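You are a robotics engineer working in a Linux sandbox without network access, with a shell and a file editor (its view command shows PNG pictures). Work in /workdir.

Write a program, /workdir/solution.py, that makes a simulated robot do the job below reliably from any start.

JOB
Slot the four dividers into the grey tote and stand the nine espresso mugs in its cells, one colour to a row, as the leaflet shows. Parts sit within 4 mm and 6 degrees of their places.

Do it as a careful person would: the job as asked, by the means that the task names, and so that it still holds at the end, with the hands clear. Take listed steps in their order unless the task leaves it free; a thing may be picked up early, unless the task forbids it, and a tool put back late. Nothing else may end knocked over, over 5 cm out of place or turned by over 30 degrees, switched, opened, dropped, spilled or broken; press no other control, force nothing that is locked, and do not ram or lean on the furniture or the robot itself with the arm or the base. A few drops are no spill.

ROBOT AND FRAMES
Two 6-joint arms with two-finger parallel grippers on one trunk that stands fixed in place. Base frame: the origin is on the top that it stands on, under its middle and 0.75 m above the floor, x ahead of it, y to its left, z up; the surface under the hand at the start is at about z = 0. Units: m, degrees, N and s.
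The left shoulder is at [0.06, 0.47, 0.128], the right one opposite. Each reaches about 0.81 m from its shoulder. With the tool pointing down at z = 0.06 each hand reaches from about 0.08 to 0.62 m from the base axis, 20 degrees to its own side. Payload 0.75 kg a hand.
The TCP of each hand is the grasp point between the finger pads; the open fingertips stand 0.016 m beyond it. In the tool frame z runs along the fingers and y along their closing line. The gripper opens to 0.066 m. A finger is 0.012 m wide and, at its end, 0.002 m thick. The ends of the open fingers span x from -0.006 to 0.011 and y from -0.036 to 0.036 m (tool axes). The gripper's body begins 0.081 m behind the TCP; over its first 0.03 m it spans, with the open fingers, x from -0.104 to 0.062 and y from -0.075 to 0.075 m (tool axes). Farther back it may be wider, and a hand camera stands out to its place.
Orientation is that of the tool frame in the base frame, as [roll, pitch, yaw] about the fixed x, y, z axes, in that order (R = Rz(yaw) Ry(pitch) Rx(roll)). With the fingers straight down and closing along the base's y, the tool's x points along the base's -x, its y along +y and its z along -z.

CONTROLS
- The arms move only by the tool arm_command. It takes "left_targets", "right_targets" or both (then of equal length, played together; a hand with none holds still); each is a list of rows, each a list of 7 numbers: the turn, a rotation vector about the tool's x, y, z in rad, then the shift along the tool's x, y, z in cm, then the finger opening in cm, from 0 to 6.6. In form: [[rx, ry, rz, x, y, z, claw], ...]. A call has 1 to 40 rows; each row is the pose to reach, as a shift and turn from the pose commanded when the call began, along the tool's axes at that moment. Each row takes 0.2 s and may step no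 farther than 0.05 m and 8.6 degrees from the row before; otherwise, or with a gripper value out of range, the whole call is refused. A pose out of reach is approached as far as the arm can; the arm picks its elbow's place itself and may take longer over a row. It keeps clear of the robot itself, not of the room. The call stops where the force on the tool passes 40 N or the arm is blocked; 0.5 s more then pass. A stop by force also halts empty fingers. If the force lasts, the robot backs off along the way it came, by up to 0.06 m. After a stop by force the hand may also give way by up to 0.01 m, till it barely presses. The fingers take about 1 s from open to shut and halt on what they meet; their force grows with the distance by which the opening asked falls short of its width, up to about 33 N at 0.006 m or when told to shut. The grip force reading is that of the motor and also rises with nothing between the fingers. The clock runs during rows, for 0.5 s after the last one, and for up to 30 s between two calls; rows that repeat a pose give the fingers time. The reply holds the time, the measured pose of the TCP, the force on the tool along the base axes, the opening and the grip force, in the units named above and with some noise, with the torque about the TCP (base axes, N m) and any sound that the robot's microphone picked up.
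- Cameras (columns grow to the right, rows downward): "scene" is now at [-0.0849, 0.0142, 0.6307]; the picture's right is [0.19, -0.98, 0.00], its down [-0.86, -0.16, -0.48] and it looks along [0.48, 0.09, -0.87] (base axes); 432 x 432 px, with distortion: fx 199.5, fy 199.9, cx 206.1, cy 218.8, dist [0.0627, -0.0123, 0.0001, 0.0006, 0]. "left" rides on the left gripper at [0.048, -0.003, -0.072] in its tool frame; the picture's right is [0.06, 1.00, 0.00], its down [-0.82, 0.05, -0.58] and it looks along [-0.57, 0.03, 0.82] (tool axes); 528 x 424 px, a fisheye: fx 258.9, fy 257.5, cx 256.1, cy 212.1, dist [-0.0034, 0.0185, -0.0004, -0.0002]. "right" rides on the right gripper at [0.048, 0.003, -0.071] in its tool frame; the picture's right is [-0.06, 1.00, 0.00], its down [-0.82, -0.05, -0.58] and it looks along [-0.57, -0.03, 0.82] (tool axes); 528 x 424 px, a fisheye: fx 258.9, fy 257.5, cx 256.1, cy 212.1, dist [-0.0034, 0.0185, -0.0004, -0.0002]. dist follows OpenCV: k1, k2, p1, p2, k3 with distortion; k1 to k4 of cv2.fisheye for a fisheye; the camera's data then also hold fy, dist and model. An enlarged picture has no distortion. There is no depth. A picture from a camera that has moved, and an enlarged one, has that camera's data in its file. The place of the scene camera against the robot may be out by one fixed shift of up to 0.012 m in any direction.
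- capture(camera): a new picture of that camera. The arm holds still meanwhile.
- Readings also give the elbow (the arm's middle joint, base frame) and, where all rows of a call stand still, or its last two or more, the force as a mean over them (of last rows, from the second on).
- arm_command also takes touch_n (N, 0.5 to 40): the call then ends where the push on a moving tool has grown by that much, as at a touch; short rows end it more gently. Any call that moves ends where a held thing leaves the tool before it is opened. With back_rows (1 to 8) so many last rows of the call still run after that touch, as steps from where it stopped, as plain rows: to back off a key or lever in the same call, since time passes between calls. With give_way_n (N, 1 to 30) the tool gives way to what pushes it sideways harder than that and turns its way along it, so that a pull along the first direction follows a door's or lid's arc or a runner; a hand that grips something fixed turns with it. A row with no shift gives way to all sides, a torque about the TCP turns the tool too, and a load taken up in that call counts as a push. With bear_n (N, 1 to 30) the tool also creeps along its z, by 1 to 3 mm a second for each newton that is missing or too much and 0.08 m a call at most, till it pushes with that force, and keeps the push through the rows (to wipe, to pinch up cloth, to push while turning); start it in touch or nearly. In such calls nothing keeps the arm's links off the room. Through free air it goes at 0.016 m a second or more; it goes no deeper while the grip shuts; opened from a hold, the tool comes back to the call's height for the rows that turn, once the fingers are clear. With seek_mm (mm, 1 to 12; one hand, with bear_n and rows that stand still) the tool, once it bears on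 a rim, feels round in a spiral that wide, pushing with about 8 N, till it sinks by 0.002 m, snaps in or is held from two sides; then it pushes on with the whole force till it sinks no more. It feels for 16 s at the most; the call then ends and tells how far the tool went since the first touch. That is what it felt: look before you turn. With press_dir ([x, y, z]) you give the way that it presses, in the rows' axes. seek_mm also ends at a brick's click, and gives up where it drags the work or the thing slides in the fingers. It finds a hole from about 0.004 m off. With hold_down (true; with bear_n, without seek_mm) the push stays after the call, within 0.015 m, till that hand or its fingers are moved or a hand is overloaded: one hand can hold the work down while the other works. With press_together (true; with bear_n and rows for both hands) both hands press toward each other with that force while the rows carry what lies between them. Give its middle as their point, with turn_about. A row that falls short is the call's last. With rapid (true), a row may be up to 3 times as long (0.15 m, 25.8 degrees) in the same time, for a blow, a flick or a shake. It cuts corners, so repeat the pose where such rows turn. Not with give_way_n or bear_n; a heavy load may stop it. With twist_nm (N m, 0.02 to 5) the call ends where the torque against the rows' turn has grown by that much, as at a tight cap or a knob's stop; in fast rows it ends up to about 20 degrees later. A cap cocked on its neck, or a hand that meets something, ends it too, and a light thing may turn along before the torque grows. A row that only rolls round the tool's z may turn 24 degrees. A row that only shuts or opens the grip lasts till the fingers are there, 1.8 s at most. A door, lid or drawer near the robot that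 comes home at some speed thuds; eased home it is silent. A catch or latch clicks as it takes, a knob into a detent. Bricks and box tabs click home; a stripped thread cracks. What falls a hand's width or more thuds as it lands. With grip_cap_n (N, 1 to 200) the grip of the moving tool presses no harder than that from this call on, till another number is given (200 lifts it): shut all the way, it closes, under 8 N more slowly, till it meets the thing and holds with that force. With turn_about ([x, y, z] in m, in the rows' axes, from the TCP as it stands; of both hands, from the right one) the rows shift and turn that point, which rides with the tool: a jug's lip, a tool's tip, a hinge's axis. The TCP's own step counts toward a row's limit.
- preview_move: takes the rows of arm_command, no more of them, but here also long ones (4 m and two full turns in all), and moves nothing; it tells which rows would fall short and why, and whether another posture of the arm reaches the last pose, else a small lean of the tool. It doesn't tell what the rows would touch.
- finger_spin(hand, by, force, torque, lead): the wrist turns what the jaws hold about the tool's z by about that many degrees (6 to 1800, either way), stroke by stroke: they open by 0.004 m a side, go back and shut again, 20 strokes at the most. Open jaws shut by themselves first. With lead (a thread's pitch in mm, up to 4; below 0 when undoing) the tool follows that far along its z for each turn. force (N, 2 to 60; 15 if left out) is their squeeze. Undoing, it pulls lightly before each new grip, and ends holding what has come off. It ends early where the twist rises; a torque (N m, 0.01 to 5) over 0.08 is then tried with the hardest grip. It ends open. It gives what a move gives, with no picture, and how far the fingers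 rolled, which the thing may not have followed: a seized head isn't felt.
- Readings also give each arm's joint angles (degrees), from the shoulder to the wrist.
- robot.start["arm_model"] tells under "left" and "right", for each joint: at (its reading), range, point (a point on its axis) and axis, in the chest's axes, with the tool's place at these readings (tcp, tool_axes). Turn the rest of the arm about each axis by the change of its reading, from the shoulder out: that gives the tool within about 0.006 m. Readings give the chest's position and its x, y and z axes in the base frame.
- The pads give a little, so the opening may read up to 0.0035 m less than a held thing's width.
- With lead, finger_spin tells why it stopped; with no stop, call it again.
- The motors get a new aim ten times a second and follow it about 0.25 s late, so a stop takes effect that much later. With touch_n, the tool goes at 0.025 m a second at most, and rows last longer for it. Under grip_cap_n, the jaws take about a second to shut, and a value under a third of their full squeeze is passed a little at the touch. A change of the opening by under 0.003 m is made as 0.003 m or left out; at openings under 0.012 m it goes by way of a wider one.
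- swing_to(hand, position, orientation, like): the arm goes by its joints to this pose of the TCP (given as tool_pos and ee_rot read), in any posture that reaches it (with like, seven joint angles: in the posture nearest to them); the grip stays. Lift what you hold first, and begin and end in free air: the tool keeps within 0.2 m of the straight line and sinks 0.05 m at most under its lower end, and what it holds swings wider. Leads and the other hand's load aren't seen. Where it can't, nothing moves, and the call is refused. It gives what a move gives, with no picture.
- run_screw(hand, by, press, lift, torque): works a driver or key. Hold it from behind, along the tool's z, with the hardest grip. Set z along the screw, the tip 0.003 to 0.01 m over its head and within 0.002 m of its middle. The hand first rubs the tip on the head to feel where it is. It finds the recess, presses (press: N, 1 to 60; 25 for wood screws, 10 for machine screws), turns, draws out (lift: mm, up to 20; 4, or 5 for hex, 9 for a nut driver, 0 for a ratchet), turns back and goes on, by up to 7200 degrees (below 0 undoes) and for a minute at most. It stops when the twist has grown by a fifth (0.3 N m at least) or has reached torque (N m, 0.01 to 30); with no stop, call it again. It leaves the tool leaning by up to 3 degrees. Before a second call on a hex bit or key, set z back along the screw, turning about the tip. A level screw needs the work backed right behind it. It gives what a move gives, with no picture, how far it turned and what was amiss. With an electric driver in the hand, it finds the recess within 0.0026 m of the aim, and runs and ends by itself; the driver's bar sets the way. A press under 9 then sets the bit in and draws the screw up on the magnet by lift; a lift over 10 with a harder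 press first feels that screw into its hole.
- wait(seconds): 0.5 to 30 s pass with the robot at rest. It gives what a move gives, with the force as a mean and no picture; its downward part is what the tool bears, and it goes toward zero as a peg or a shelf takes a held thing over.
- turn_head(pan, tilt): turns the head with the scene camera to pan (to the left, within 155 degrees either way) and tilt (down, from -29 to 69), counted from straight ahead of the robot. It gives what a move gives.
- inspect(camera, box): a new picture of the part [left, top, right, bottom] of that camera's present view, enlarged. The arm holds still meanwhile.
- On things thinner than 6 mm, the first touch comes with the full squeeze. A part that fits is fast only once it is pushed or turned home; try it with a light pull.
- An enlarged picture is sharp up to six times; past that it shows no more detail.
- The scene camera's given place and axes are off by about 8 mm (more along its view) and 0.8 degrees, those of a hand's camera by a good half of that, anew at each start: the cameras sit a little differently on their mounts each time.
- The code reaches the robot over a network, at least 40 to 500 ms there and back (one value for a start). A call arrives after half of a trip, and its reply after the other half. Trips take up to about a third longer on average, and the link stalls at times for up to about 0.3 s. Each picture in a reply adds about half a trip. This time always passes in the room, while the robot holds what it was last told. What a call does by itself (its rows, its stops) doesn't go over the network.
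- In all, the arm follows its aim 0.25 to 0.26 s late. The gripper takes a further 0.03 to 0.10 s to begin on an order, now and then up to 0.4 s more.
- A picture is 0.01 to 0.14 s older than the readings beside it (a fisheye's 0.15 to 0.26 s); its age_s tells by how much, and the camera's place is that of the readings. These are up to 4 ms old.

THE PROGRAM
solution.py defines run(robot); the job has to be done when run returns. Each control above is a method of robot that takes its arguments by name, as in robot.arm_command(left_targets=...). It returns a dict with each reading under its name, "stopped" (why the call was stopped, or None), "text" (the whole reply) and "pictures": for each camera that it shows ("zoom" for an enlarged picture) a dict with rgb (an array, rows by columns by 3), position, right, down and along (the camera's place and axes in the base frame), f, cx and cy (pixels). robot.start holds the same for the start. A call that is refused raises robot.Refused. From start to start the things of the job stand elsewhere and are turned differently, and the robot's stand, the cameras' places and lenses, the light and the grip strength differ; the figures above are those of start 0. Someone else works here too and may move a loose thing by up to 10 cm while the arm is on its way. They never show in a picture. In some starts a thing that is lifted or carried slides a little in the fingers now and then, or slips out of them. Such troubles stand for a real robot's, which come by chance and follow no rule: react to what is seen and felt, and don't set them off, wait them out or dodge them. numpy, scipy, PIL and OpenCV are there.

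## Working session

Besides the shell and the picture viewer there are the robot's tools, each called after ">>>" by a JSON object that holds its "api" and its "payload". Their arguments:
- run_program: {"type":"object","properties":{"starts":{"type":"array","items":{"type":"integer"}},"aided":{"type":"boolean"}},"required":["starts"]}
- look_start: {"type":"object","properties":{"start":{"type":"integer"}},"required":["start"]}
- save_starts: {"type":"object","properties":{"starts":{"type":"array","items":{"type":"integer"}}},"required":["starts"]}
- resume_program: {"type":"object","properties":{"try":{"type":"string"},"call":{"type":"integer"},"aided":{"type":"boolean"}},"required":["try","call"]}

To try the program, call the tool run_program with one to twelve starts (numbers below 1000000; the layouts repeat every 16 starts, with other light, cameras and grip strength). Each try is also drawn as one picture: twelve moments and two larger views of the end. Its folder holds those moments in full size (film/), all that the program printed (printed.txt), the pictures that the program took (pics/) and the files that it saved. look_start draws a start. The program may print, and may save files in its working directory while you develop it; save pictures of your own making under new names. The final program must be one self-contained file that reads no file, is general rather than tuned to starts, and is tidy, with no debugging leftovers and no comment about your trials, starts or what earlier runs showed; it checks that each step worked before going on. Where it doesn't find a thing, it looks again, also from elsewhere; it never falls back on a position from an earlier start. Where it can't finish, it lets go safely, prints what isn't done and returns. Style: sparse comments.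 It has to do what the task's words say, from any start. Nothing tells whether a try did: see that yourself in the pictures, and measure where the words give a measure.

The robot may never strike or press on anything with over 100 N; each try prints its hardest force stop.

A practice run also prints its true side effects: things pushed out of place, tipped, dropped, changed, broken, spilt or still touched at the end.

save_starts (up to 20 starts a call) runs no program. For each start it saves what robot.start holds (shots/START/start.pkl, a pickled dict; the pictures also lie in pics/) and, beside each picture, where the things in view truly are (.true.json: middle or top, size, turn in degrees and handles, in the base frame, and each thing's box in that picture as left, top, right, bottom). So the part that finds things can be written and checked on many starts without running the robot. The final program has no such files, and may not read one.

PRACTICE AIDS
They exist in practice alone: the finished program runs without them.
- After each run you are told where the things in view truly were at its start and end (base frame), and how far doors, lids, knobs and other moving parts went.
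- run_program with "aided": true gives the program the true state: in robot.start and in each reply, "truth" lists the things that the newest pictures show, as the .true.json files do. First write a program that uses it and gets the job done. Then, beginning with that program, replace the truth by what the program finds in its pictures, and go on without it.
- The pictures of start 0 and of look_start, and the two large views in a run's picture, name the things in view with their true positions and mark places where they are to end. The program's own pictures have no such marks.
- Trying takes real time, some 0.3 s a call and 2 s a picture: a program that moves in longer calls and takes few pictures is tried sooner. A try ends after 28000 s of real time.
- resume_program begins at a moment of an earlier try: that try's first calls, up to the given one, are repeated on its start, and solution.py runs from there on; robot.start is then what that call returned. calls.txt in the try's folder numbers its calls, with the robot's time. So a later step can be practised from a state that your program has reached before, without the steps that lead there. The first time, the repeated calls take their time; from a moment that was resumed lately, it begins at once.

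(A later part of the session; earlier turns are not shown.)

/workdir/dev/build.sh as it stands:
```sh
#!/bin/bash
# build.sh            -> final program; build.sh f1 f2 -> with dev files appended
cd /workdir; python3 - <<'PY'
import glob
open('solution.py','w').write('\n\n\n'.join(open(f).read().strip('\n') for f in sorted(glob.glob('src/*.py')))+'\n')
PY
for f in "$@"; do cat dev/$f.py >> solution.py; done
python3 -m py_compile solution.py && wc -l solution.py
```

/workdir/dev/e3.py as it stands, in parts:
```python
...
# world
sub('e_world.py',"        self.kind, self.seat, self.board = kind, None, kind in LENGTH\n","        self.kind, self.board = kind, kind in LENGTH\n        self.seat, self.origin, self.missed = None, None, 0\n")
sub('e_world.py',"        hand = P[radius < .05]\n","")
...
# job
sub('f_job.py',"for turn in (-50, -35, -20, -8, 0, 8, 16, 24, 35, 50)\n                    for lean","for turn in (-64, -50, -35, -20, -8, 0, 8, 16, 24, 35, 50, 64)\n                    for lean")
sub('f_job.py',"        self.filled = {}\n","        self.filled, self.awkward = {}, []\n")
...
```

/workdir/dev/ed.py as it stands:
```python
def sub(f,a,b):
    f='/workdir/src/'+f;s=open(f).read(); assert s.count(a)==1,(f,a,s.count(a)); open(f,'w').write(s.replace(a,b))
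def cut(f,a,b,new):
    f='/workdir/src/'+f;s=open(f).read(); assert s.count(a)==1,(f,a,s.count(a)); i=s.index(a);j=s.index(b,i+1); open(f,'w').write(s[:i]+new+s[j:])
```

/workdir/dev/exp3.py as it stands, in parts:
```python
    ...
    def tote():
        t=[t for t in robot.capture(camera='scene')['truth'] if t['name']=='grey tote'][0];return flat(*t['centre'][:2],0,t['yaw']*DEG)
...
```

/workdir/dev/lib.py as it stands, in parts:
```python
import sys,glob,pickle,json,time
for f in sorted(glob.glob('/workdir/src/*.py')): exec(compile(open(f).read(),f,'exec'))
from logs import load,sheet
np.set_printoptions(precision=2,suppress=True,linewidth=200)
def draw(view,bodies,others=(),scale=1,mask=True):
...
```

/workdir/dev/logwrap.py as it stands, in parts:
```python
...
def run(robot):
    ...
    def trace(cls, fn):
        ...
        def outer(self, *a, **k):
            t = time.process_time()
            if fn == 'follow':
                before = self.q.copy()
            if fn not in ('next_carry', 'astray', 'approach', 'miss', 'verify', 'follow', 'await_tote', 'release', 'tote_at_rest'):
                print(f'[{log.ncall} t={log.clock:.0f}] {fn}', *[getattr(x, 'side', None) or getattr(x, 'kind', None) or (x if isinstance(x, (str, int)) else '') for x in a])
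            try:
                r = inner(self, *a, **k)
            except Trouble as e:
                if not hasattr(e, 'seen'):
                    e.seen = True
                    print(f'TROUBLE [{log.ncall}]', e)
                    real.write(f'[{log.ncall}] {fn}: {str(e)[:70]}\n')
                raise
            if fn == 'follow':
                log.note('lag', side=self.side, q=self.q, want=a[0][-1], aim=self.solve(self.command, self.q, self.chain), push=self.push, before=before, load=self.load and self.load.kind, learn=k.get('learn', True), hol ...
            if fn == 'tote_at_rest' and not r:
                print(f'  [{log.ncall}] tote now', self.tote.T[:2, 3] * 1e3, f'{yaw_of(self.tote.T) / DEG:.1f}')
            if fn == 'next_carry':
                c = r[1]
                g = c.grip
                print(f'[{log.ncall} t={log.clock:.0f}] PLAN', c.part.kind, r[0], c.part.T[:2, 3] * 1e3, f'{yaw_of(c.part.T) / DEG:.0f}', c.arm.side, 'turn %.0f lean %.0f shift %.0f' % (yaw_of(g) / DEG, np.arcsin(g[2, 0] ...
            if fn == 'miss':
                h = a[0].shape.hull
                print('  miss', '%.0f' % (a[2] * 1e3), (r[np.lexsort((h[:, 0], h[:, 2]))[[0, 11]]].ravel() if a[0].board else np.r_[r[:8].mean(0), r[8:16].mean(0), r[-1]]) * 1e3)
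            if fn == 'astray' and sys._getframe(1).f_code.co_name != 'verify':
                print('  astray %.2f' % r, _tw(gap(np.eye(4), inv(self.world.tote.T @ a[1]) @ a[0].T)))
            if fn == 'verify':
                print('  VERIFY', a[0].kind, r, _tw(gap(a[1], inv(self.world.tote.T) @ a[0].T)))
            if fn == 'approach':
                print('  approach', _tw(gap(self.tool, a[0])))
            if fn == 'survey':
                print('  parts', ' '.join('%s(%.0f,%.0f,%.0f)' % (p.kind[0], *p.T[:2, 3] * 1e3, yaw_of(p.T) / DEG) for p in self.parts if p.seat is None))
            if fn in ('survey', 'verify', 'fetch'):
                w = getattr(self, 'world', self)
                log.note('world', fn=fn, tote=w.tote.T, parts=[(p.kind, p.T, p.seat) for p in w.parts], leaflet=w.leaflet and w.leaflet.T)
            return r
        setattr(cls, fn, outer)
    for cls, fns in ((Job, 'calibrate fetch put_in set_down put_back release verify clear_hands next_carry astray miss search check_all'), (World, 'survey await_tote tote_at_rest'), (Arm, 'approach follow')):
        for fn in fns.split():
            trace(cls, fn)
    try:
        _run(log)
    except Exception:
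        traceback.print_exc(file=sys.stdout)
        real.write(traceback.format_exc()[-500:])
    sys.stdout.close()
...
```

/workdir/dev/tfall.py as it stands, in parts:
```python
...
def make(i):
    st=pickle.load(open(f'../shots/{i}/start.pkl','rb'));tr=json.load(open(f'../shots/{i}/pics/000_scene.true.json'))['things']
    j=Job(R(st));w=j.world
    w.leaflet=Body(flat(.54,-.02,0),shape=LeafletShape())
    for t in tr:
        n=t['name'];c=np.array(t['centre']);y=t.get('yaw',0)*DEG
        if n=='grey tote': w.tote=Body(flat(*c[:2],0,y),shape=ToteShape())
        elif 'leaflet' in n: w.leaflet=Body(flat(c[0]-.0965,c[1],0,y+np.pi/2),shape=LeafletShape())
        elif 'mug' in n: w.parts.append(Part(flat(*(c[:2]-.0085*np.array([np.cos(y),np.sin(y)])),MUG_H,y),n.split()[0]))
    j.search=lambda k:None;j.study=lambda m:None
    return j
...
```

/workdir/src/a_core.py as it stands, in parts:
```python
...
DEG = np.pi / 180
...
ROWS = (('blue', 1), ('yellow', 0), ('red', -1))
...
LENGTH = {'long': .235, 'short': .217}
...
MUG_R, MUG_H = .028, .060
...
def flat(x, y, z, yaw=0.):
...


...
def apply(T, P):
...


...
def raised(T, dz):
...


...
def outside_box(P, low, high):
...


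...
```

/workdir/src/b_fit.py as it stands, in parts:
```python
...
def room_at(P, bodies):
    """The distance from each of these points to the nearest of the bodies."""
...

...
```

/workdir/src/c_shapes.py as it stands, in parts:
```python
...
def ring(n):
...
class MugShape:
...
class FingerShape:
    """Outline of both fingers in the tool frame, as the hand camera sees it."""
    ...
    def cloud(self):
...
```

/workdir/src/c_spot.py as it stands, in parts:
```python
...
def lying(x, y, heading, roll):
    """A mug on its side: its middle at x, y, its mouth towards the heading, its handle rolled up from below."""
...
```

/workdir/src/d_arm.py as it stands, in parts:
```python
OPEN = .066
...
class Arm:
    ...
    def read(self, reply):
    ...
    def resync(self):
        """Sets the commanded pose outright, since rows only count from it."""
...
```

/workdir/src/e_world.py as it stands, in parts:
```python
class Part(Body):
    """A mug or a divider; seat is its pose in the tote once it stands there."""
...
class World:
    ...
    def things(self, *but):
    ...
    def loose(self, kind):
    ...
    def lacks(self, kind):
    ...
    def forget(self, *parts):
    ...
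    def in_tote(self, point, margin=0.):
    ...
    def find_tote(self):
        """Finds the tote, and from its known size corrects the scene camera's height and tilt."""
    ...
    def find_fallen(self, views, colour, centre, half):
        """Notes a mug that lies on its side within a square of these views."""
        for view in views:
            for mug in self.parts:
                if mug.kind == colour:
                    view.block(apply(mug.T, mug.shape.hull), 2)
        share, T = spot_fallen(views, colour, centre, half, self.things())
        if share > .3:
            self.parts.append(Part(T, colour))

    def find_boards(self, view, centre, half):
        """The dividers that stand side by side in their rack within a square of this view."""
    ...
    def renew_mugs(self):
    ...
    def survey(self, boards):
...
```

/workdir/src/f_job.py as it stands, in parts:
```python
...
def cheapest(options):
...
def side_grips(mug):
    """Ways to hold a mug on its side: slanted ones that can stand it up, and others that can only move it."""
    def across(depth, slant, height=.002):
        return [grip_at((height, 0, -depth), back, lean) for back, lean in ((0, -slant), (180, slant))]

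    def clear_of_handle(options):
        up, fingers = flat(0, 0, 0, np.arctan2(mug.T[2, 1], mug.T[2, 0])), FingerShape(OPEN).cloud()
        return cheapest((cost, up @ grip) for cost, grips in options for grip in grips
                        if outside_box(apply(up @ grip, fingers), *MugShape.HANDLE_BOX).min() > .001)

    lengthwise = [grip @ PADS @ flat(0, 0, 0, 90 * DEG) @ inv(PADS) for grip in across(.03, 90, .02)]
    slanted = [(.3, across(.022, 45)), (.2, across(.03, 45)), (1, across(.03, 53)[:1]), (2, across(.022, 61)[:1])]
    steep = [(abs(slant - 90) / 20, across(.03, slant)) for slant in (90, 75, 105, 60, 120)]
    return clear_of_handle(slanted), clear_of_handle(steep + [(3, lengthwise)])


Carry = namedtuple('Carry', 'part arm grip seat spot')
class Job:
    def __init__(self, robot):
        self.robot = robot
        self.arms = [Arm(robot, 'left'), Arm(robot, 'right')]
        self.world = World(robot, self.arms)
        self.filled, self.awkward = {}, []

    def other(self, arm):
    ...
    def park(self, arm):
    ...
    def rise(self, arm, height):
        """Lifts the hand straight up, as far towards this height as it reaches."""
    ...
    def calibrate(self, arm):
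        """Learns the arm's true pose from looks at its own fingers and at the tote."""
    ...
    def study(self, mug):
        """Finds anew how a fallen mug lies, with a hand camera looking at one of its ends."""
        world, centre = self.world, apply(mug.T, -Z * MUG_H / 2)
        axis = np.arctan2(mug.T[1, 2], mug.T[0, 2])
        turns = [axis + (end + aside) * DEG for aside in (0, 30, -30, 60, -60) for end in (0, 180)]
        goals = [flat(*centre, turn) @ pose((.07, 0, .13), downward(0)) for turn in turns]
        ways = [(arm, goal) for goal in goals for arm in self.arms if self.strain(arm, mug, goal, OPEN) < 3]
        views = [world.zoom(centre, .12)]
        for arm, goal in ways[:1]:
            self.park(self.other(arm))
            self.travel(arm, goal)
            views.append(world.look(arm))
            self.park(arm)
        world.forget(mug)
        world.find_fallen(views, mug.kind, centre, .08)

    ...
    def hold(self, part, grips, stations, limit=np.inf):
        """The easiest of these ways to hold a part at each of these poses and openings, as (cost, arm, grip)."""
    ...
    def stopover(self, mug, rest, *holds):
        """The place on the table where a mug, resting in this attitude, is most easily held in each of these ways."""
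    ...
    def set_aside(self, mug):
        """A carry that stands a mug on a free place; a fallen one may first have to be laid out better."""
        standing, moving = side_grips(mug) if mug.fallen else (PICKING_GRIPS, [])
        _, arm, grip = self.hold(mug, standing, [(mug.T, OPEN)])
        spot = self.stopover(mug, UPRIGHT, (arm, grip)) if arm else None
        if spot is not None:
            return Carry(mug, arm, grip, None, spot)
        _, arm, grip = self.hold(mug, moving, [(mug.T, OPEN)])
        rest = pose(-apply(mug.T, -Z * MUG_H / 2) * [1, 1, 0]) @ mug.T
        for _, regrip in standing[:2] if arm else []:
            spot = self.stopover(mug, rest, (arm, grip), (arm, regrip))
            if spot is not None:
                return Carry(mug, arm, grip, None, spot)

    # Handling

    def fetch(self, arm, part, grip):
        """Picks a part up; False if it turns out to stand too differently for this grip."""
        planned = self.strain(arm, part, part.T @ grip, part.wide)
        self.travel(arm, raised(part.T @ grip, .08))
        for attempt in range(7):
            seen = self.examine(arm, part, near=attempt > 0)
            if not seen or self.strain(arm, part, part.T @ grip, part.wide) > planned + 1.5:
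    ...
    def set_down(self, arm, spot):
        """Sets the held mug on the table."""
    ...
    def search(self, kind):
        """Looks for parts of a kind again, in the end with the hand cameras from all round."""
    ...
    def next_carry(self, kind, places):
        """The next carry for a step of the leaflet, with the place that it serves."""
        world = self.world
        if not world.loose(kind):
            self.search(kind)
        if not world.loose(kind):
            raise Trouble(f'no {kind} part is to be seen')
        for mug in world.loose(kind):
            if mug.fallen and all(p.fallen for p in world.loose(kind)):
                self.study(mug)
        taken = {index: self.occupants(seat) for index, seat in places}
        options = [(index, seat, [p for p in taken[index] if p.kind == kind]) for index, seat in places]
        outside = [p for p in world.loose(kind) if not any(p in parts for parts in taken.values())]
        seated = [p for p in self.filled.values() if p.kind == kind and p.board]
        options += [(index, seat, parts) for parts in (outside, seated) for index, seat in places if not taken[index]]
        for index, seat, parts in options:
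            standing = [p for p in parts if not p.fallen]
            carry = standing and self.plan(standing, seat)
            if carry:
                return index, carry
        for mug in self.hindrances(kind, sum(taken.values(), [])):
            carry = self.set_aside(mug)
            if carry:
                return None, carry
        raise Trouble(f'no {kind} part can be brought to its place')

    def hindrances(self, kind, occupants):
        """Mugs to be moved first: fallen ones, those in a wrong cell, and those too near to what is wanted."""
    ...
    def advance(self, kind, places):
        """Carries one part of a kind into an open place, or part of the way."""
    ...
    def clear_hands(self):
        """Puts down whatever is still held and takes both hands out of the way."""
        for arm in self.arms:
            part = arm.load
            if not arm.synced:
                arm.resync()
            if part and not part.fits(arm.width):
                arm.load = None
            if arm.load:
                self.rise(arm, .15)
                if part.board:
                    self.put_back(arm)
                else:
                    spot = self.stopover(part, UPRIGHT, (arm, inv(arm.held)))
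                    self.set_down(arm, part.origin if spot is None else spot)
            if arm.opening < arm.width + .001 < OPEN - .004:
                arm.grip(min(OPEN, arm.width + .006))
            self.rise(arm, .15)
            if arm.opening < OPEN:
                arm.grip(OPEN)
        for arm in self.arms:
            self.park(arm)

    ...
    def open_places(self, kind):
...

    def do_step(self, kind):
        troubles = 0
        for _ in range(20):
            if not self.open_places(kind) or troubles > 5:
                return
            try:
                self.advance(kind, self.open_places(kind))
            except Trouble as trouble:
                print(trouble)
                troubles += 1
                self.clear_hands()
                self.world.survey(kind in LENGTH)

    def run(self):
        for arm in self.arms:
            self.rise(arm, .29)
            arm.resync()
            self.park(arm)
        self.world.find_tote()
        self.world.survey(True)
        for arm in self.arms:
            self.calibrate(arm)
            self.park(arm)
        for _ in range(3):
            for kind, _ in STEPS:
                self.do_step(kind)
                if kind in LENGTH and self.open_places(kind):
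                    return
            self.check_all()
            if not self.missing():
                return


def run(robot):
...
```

```bash
cd /workdir/dev && python3 - <<'EOF'
from ed import *
cut('f_job.py','''        up, fingers = flat(0, 0, 0, np.arctan2''','''    lengthwise =''','''        up, fingers = np.arctan2(mug.T[2, 1], mug.T[2, 0]), FingerShape(OPEN).cloud()
        ways = [(cost + abs(tilt) / 20, flat(0, 0, 0, up + tilt * DEG) @ grip)
                for cost, grips in options for grip in grips for tilt in (0, 14, -14)]
        return cheapest(way for way in ways if outside_box(apply(way[1], fingers), *MugShape.HANDLE_BOX).min() > .001)

''')
sub('f_job.py','def across(depth, slant, height=.002):','def across(depth, slant, height=.004):')
EOF
cat > t39.py <<'EOF'
from lib import *
for roll in (45,55,62,70,78,85,95,110,140,180):
    m=Part(lying(.3,.3,0,roll*DEG),'red');a,b=side_grips(m);print(roll,len(a),len(b),a and a[0][0],b and b[0][0])
EOF
python3 t39.py; (timeout 500 python3 tfall2.py 1 50 > ../tmp/p1.txt & timeout 500 python3 tfall2.py 2 50 > ../tmp/p2.txt; wait); cat ../tmp/p1.txt ../tmp/p2.txt | wc -l;  cat ../tmp/p1.txt ../tmp/p2.txt | grep "FAIL\|>.*>.*>"
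```

```text
45 18 36 0.2 0.0
55 18 36 0.2 0.0
62 12 26 0.2 0.0
70 8 22 0.2 0.0
78 6 16 0.8999999999999999 0.7
85 0 8 [] 0.7
95 0 6 [] 3.0
110 0 6 [] 3.0
140 10 24 0.2 0.0
180 18 36 0.2 0.0
100
7 blue [659. 244.] h50 room 1 FAIL 0s
2 blue [570. 387.] h36 room 98 bfL>(17,-2 lying 90) bfL>(19,0) bL>(19,0) bL 3s
6 blue [482. 310.] h-18 room 0 bfL>(12,21 lying 90) bfL>(11,-8) bR>(15,0) bL 5s
8 blue [666. 289.] h-159 room 43 FAIL 0s
12 red [190. 414.] h105 room 289 FAIL 0s
8 blue [638. 270.] h-5 room 31 FAIL 0s
```

```bash
cd /workdir/dev && python3 - <<'EOF'
from ed import *
cut('f_job.py','''        for _, regrip in standing[:2] if arm else []:''','''    # Handling''','''        for onward in [[(arm, regrip)] for _, regrip in standing[:2]] + [[]]:
            spot = self.stopover(mug, rest, (arm, grip), *onward) if arm else None
            if spot is not None:
                return Carry(mug, arm, grip, None, spot)

''')
sub('f_job.py','''        for mug in world.loose(kind):
            if mug.fallen and all(p.fallen for p in world.loose(kind)):
                self.study(mug)
''','')
sub('f_job.py','''            carry = self.set_aside(mug)
''','''            mug = self.study(mug) if mug.fallen else mug
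            carry = mug and self.set_aside(mug)
''')
sub('f_job.py','''        world.find_fallen(views, mug.kind, centre, .08)''','''        return world.find_fallen(views, mug.kind, centre, .08)''')
sub('e_world.py','''            self.parts.append(Part(T, colour))
''','''            self.parts.append(Part(T, colour))
            return self.parts[-1]
''')
sub('f_job.py','''                arm.load = None
            if arm.load:''','''                arm.load = None
                self.world.forget(part)
            if arm.load:''')
cut('f_job.py','''    def do_step(self, kind):''','''    def run(self):''','''    def do_step(self, kind):
        troubles = 0
        for _ in range(24):
            try:
                if self.upset:
                    self.clear_hands()
                    self.world.survey(kind in LENGTH)
                    self.upset = False
                if not self.open_places(kind) or troubles > 8:
                    return
                self.advance(kind, self.open_places(kind))
            except Trouble as trouble:
                print(trouble)
                troubles += 1 if self.world.loose(kind) else 3
                self.upset = True

''')
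sub('f_job.py','self.filled, self.awkward = {}, []','self.filled, self.awkward, self.upset = {}, [], False')
s=open('tfall.py').read().replace("j.study=lambda m:None","j.study=lambda m:m");open('tfall.py','w').write(s)
s=open('logwrap.py').read()
s=s.replace("miss search check_all'","miss search study check_all'").replace("(World, 'survey await_tote tote_at_rest')","(World, 'survey await_tote tote_at_rest find_fallen')")
s=s.replace("'await_tote', 'release', 'tote_at_rest'):","'await_tote', 'release', 'tote_at_rest', 'find_fallen'):")
s=s.replace("""            if fn == 'approach':""","""            if fn == 'find_fallen' and r:
                print('  FALLEN', r.kind, [v.index for v in a[0]], apply(r.T, -Z * .03)[:2] * 1e3, 'heading %.0f roll %.0f' % (np.arctan2(r.T[1, 2], r.T[0, 2]) / DEG, np.arctan2(-r.T[2, 1], -r.T[2, 0]) / DEG))
            if fn == 'approach':""")
s=s.replace("""else f'stage {c.spot[:2, 3] * 1e3}',""","""else f'stage {c.spot[:2, 3] * 1e3}' + ' lying' * int(c.spot[2, 2] < .5) + ' fallen' * int(c.part.fallen),""")
open('logwrap.py','w').write(s)
EOF
cat > scen_fall.py <<'EOF'


def _scenario(self):
    for arm in self.arms:
        self.rise(arm, .29)
        arm.resync()
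        self.park(arm)
    world = self.world
    world.find_tote()
    world.survey(True)
    for arm in self.arms:
        self.calibrate(arm)
        self.park(arm)
    rng = np.random.default_rng(int(abs(world.tote.T[0, 3]) * 1e6))
    arm = self.arms[0]
    for trial in range(3):
        kind = ROWS[trial][0]
        try:
            for _ in range(3000):
                mug = world.loose(kind)[rng.integers(len(world.loose(kind)))]
                T = lying(rng.uniform(.12, .55), rng.uniform(0, .45), rng.uniform(-np.pi, np.pi), rng.choice([-1, 1]) * 60 * DEG)
                if trial == 2:
                    T = lying(rng.uniform(.12, .45), rng.uniform(0, .3), rng.uniform(-np.pi, np.pi), rng.choice([-1, 1]) * 60 * DEG)
                room = room_at(apply(T, np.vstack([ring(12) * MUG_R - Z * z for z in (0, .03, .06)] + [[.045, 0, -.03]])), world.things(mug)).min()
                if room < .004 or (trial == 2 and room > .02) or world.in_tote(T[:3, 3]):
                    continue
                _, a, grip = self.hold(mug, side_grips(Part(T, kind))[0][:4], [(T, OPEN), (mug.T, OPEN)], 3)
                if a:
                    break
            print('LAY', kind, mug.T[:2, 3] * 1e3, apply(T, -Z * .03)[:2] * 1e3, np.arctan2(T[1, 2], T[0, 2]) / DEG, np.arctan2(-T[2, 1], -T[2, 0]) / DEG, room)
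            mug.shape, mug.fallen, mug.narrow = MugShape('rings', 'sides'), True, OPEN
            self.park(self.other(a))
            if not self.fetch(a, mug, grip):
                continue
            self.set_down(a, raised(T, .004))
            world.forget(world.parts[-1])
            self.clear_hands()
            world.survey(False)
            for _ in range(5):
                if world.lacks(kind):
                    self.search(kind)
                down = [p for p in world.parts if p.fallen]
                if not down:
                    break
                try:
                    for m in self.hindrances(down[0].kind, []):
                        m = self.study(m) if m.fallen else m
                        c = m and self.set_aside(m)
                        if c:
                            break
                    print('CARRY', c.part.kind, c.arm.side, 'slant %.0f' % np.degrees(np.arccos(-c.grip[2, 2])), 'cam', c.grip[2, 0] < 0, 'len', abs(c.grip[2, 1]) > .5, c.spot[:3, 3] * 1e3)
                    self.park(self.other(c.arm))
                    if self.fetch(c.arm, c.part, c.grip):
                        self.set_down(c.arm, c.spot)
                    self.park(c.arm)
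                    world.renew_mugs()
                except Trouble:
                    self.clear_hands()
                    world.survey(False)
            world.survey(False)
        except Trouble:
            self.clear_hands()
            world.survey(False)


Job.run = _scenario
EOF
python3 tfall2.py 5 12; ./build.sh scen_fall logwrap
```

```text
10 red [ 80. 151.] h111 room 156 rfL>(15,0) rR 1s
0 yellow [394. 179.] h-164 room 2 yfL>(11,-12) yR>(15,0) yL 2s
12 blue [632. 422.] h-23 room 76 bfL>(13,2 lying 105) bfL>(15,0) bL 1s
13 yellow [140. 202.] h64 room 56 yfL>(15,0) yL 1s
5 red [239. 240.] h-157 room 153 rfL>(15,0) rR 2s
3 red [240. 278.] h-173 room 142 rfL>(15,0) rL 1s
5 yellow [274. 262.] h-107 room 8 yfL>(15,0) yR 1s
5 blue [557. 404.] h-19 room 63 bfL>(16,3 lying 90) bfL>(15,0) bL 1s
2 red [214. 250.] h3 room 181 rfL>(19,0) rL 1s
0 red [ 79. 189.] h124 room 155 rfL>(15,0) rL 1s
3 red [251. 383.] h20 room 246 rfL>(15,0) rL 1s
10 yellow [ 88. -23.] h-100 room 93 yfR>(15,-4) yR 1s
2035 solution.py
```

```bash
cd /workdir && ls && ls dev src && wc -l src/*.py solution.py && cat dev/scen_fall.py && cat dev/build.sh
```

```text
__pycache__
dev
pics
runs
shots
solution.py
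src
start0
tmp
dev:
build.sh
calls.py
crop.py
e1.py
e2.py
e3.py
ed.py
exp2.py
exp3.py
exp4.py
exp5.py
fits.py
judge.py
kin0.py
lagdata.py
lib.py
logs.py
logwrap.py
scen_fall.py
t1.py
t10.py
t11.py
t12.py
t13.py
t14.py
t15.py
t16.py
t17.py
t18.py
t19.py
t2.py
t20.py
t21.py
t22.py
t23.py
t24.py
t25.py
t26.py
t27.py
t28.py
t29.py
t3.py
t30.py
t31.py
t32.py
t33.py
t34.py
t35.py
t36.py
t37.py
t38.py
t39.py
t4.py
t5.py
t6.py
t7.py
t8.py
t9.py
tfall.py
tfall2.py
tplan.py

src:
a_core.py
b_fit.py
c_shapes.py
c_spot.py
d_arm.py
e_world.py
f_job.py
    96 src/a_core.py
   203 src/b_fit.py
   193 src/c_shapes.py
   159 src/c_spot.py
   273 src/d_arm.py
   247 src/e_world.py
   665 src/f_job.py
  2035 solution.py
  3871 total


def _scenario(self):
    for arm in self.arms:
        self.rise(arm, .29)
        arm.resync()
        self.park(arm)
    world = self.world
    world.find_tote()
    world.survey(True)
    for arm in self.arms:
        self.calibrate(arm)
        self.park(arm)
    rng = np.random.default_rng(int(abs(world.tote.T[0, 3]) * 1e6))
    arm = self.arms[0]
    for trial in range(3):
        kind = ROWS[trial][0]
        try:
            for _ in range(3000):
                mug = world.loose(kind)[rng.integers(len(world.loose(kind)))]
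                T = lying(rng.uniform(.12, .55), rng.uniform(0, .45), rng.uniform(-np.pi, np.pi), rng.choice([-1, 1]) * 60 * DEG)
                if trial == 2:
                    T = lying(rng.uniform(.12, .45), rng.uniform(0, .3), rng.uniform(-np.pi, np.pi), rng.choice([-1, 1]) * 60 * DEG)
                room = room_at(apply(T, np.vstack([ring(12) * MUG_R - Z * z for z in (0, .03, .06)] + [[.045, 0, -.03]])), world.things(mug)).min()
                if room < .004 or (trial == 2 and room > .02) or world.in_tote(T[:3, 3]):
                    continue
                _, a, grip = self.hold(mug, side_grips(Part(T, kind))[0][:4], [(T, OPEN), (mug.T, OPEN)], 3)
                if a:
                    break
            print('LAY', kind, mug.T[:2, 3] * 1e3, apply(T, -Z * .03)[:2] * 1e3, np.arctan2(T[1, 2], T[0, 2]) / DEG, np.arctan2(-T[2, 1], -T[2, 0]) / DEG, room)
            mug.shape, mug.fallen, mug.narrow = MugShape('rings', 'sides'), True, OPEN
            self.park(self.other(a))
            if not self.fetch(a, mug, grip):
                continue
            self.set_down(a, raised(T, .004))
            world.forget(world.parts[-1])
            self.clear_hands()
            world.survey(False)
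            for _ in range(5):
                if world.lacks(kind):
                    self.search(kind)
                down = [p for p in world.parts if p.fallen]
                if not down:
                    break
                try:
                    for m in self.hindrances(down[0].kind, []):
                        m = self.study(m) if m.fallen else m
                        c = m and self.set_aside(m)
                        if c:
                            break
                    print('CARRY', c.part.kind, c.arm.side, 'slant %.0f' % np.degrees(np.arccos(-c.grip[2, 2])), 'cam', c.grip[2, 0] < 0, 'len', abs(c.grip[2, 1]) > .5, c.spot[:3, 3] * 1e3)
                    self.park(self.other(c.arm))
                    if self.fetch(c.arm, c.part, c.grip):
                        self.set_down(c.arm, c.spot)
                    self.park(c.arm)
                    world.renew_mugs()
                except Trouble:
                    self.clear_hands()
                    world.survey(False)
            world.survey(False)
        except Trouble:
            self.clear_hands()
            world.survey(False)


Job.run = _scenario
#!/bin/bash
# build.sh            -> final program; build.sh f1 f2 -> with dev files appended
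cd /workdir; python3 - <<'PY'
import glob
open('solution.py','w').write('\n\n\n'.join(open(f).read().strip('\n') for f in sorted(glob.glob('src/*.py')))+'\n')
PY
for f in "$@"; do cat dev/$f.py >> solution.py; done
python3 -m py_compile solution.py && wc -l solution.py
```

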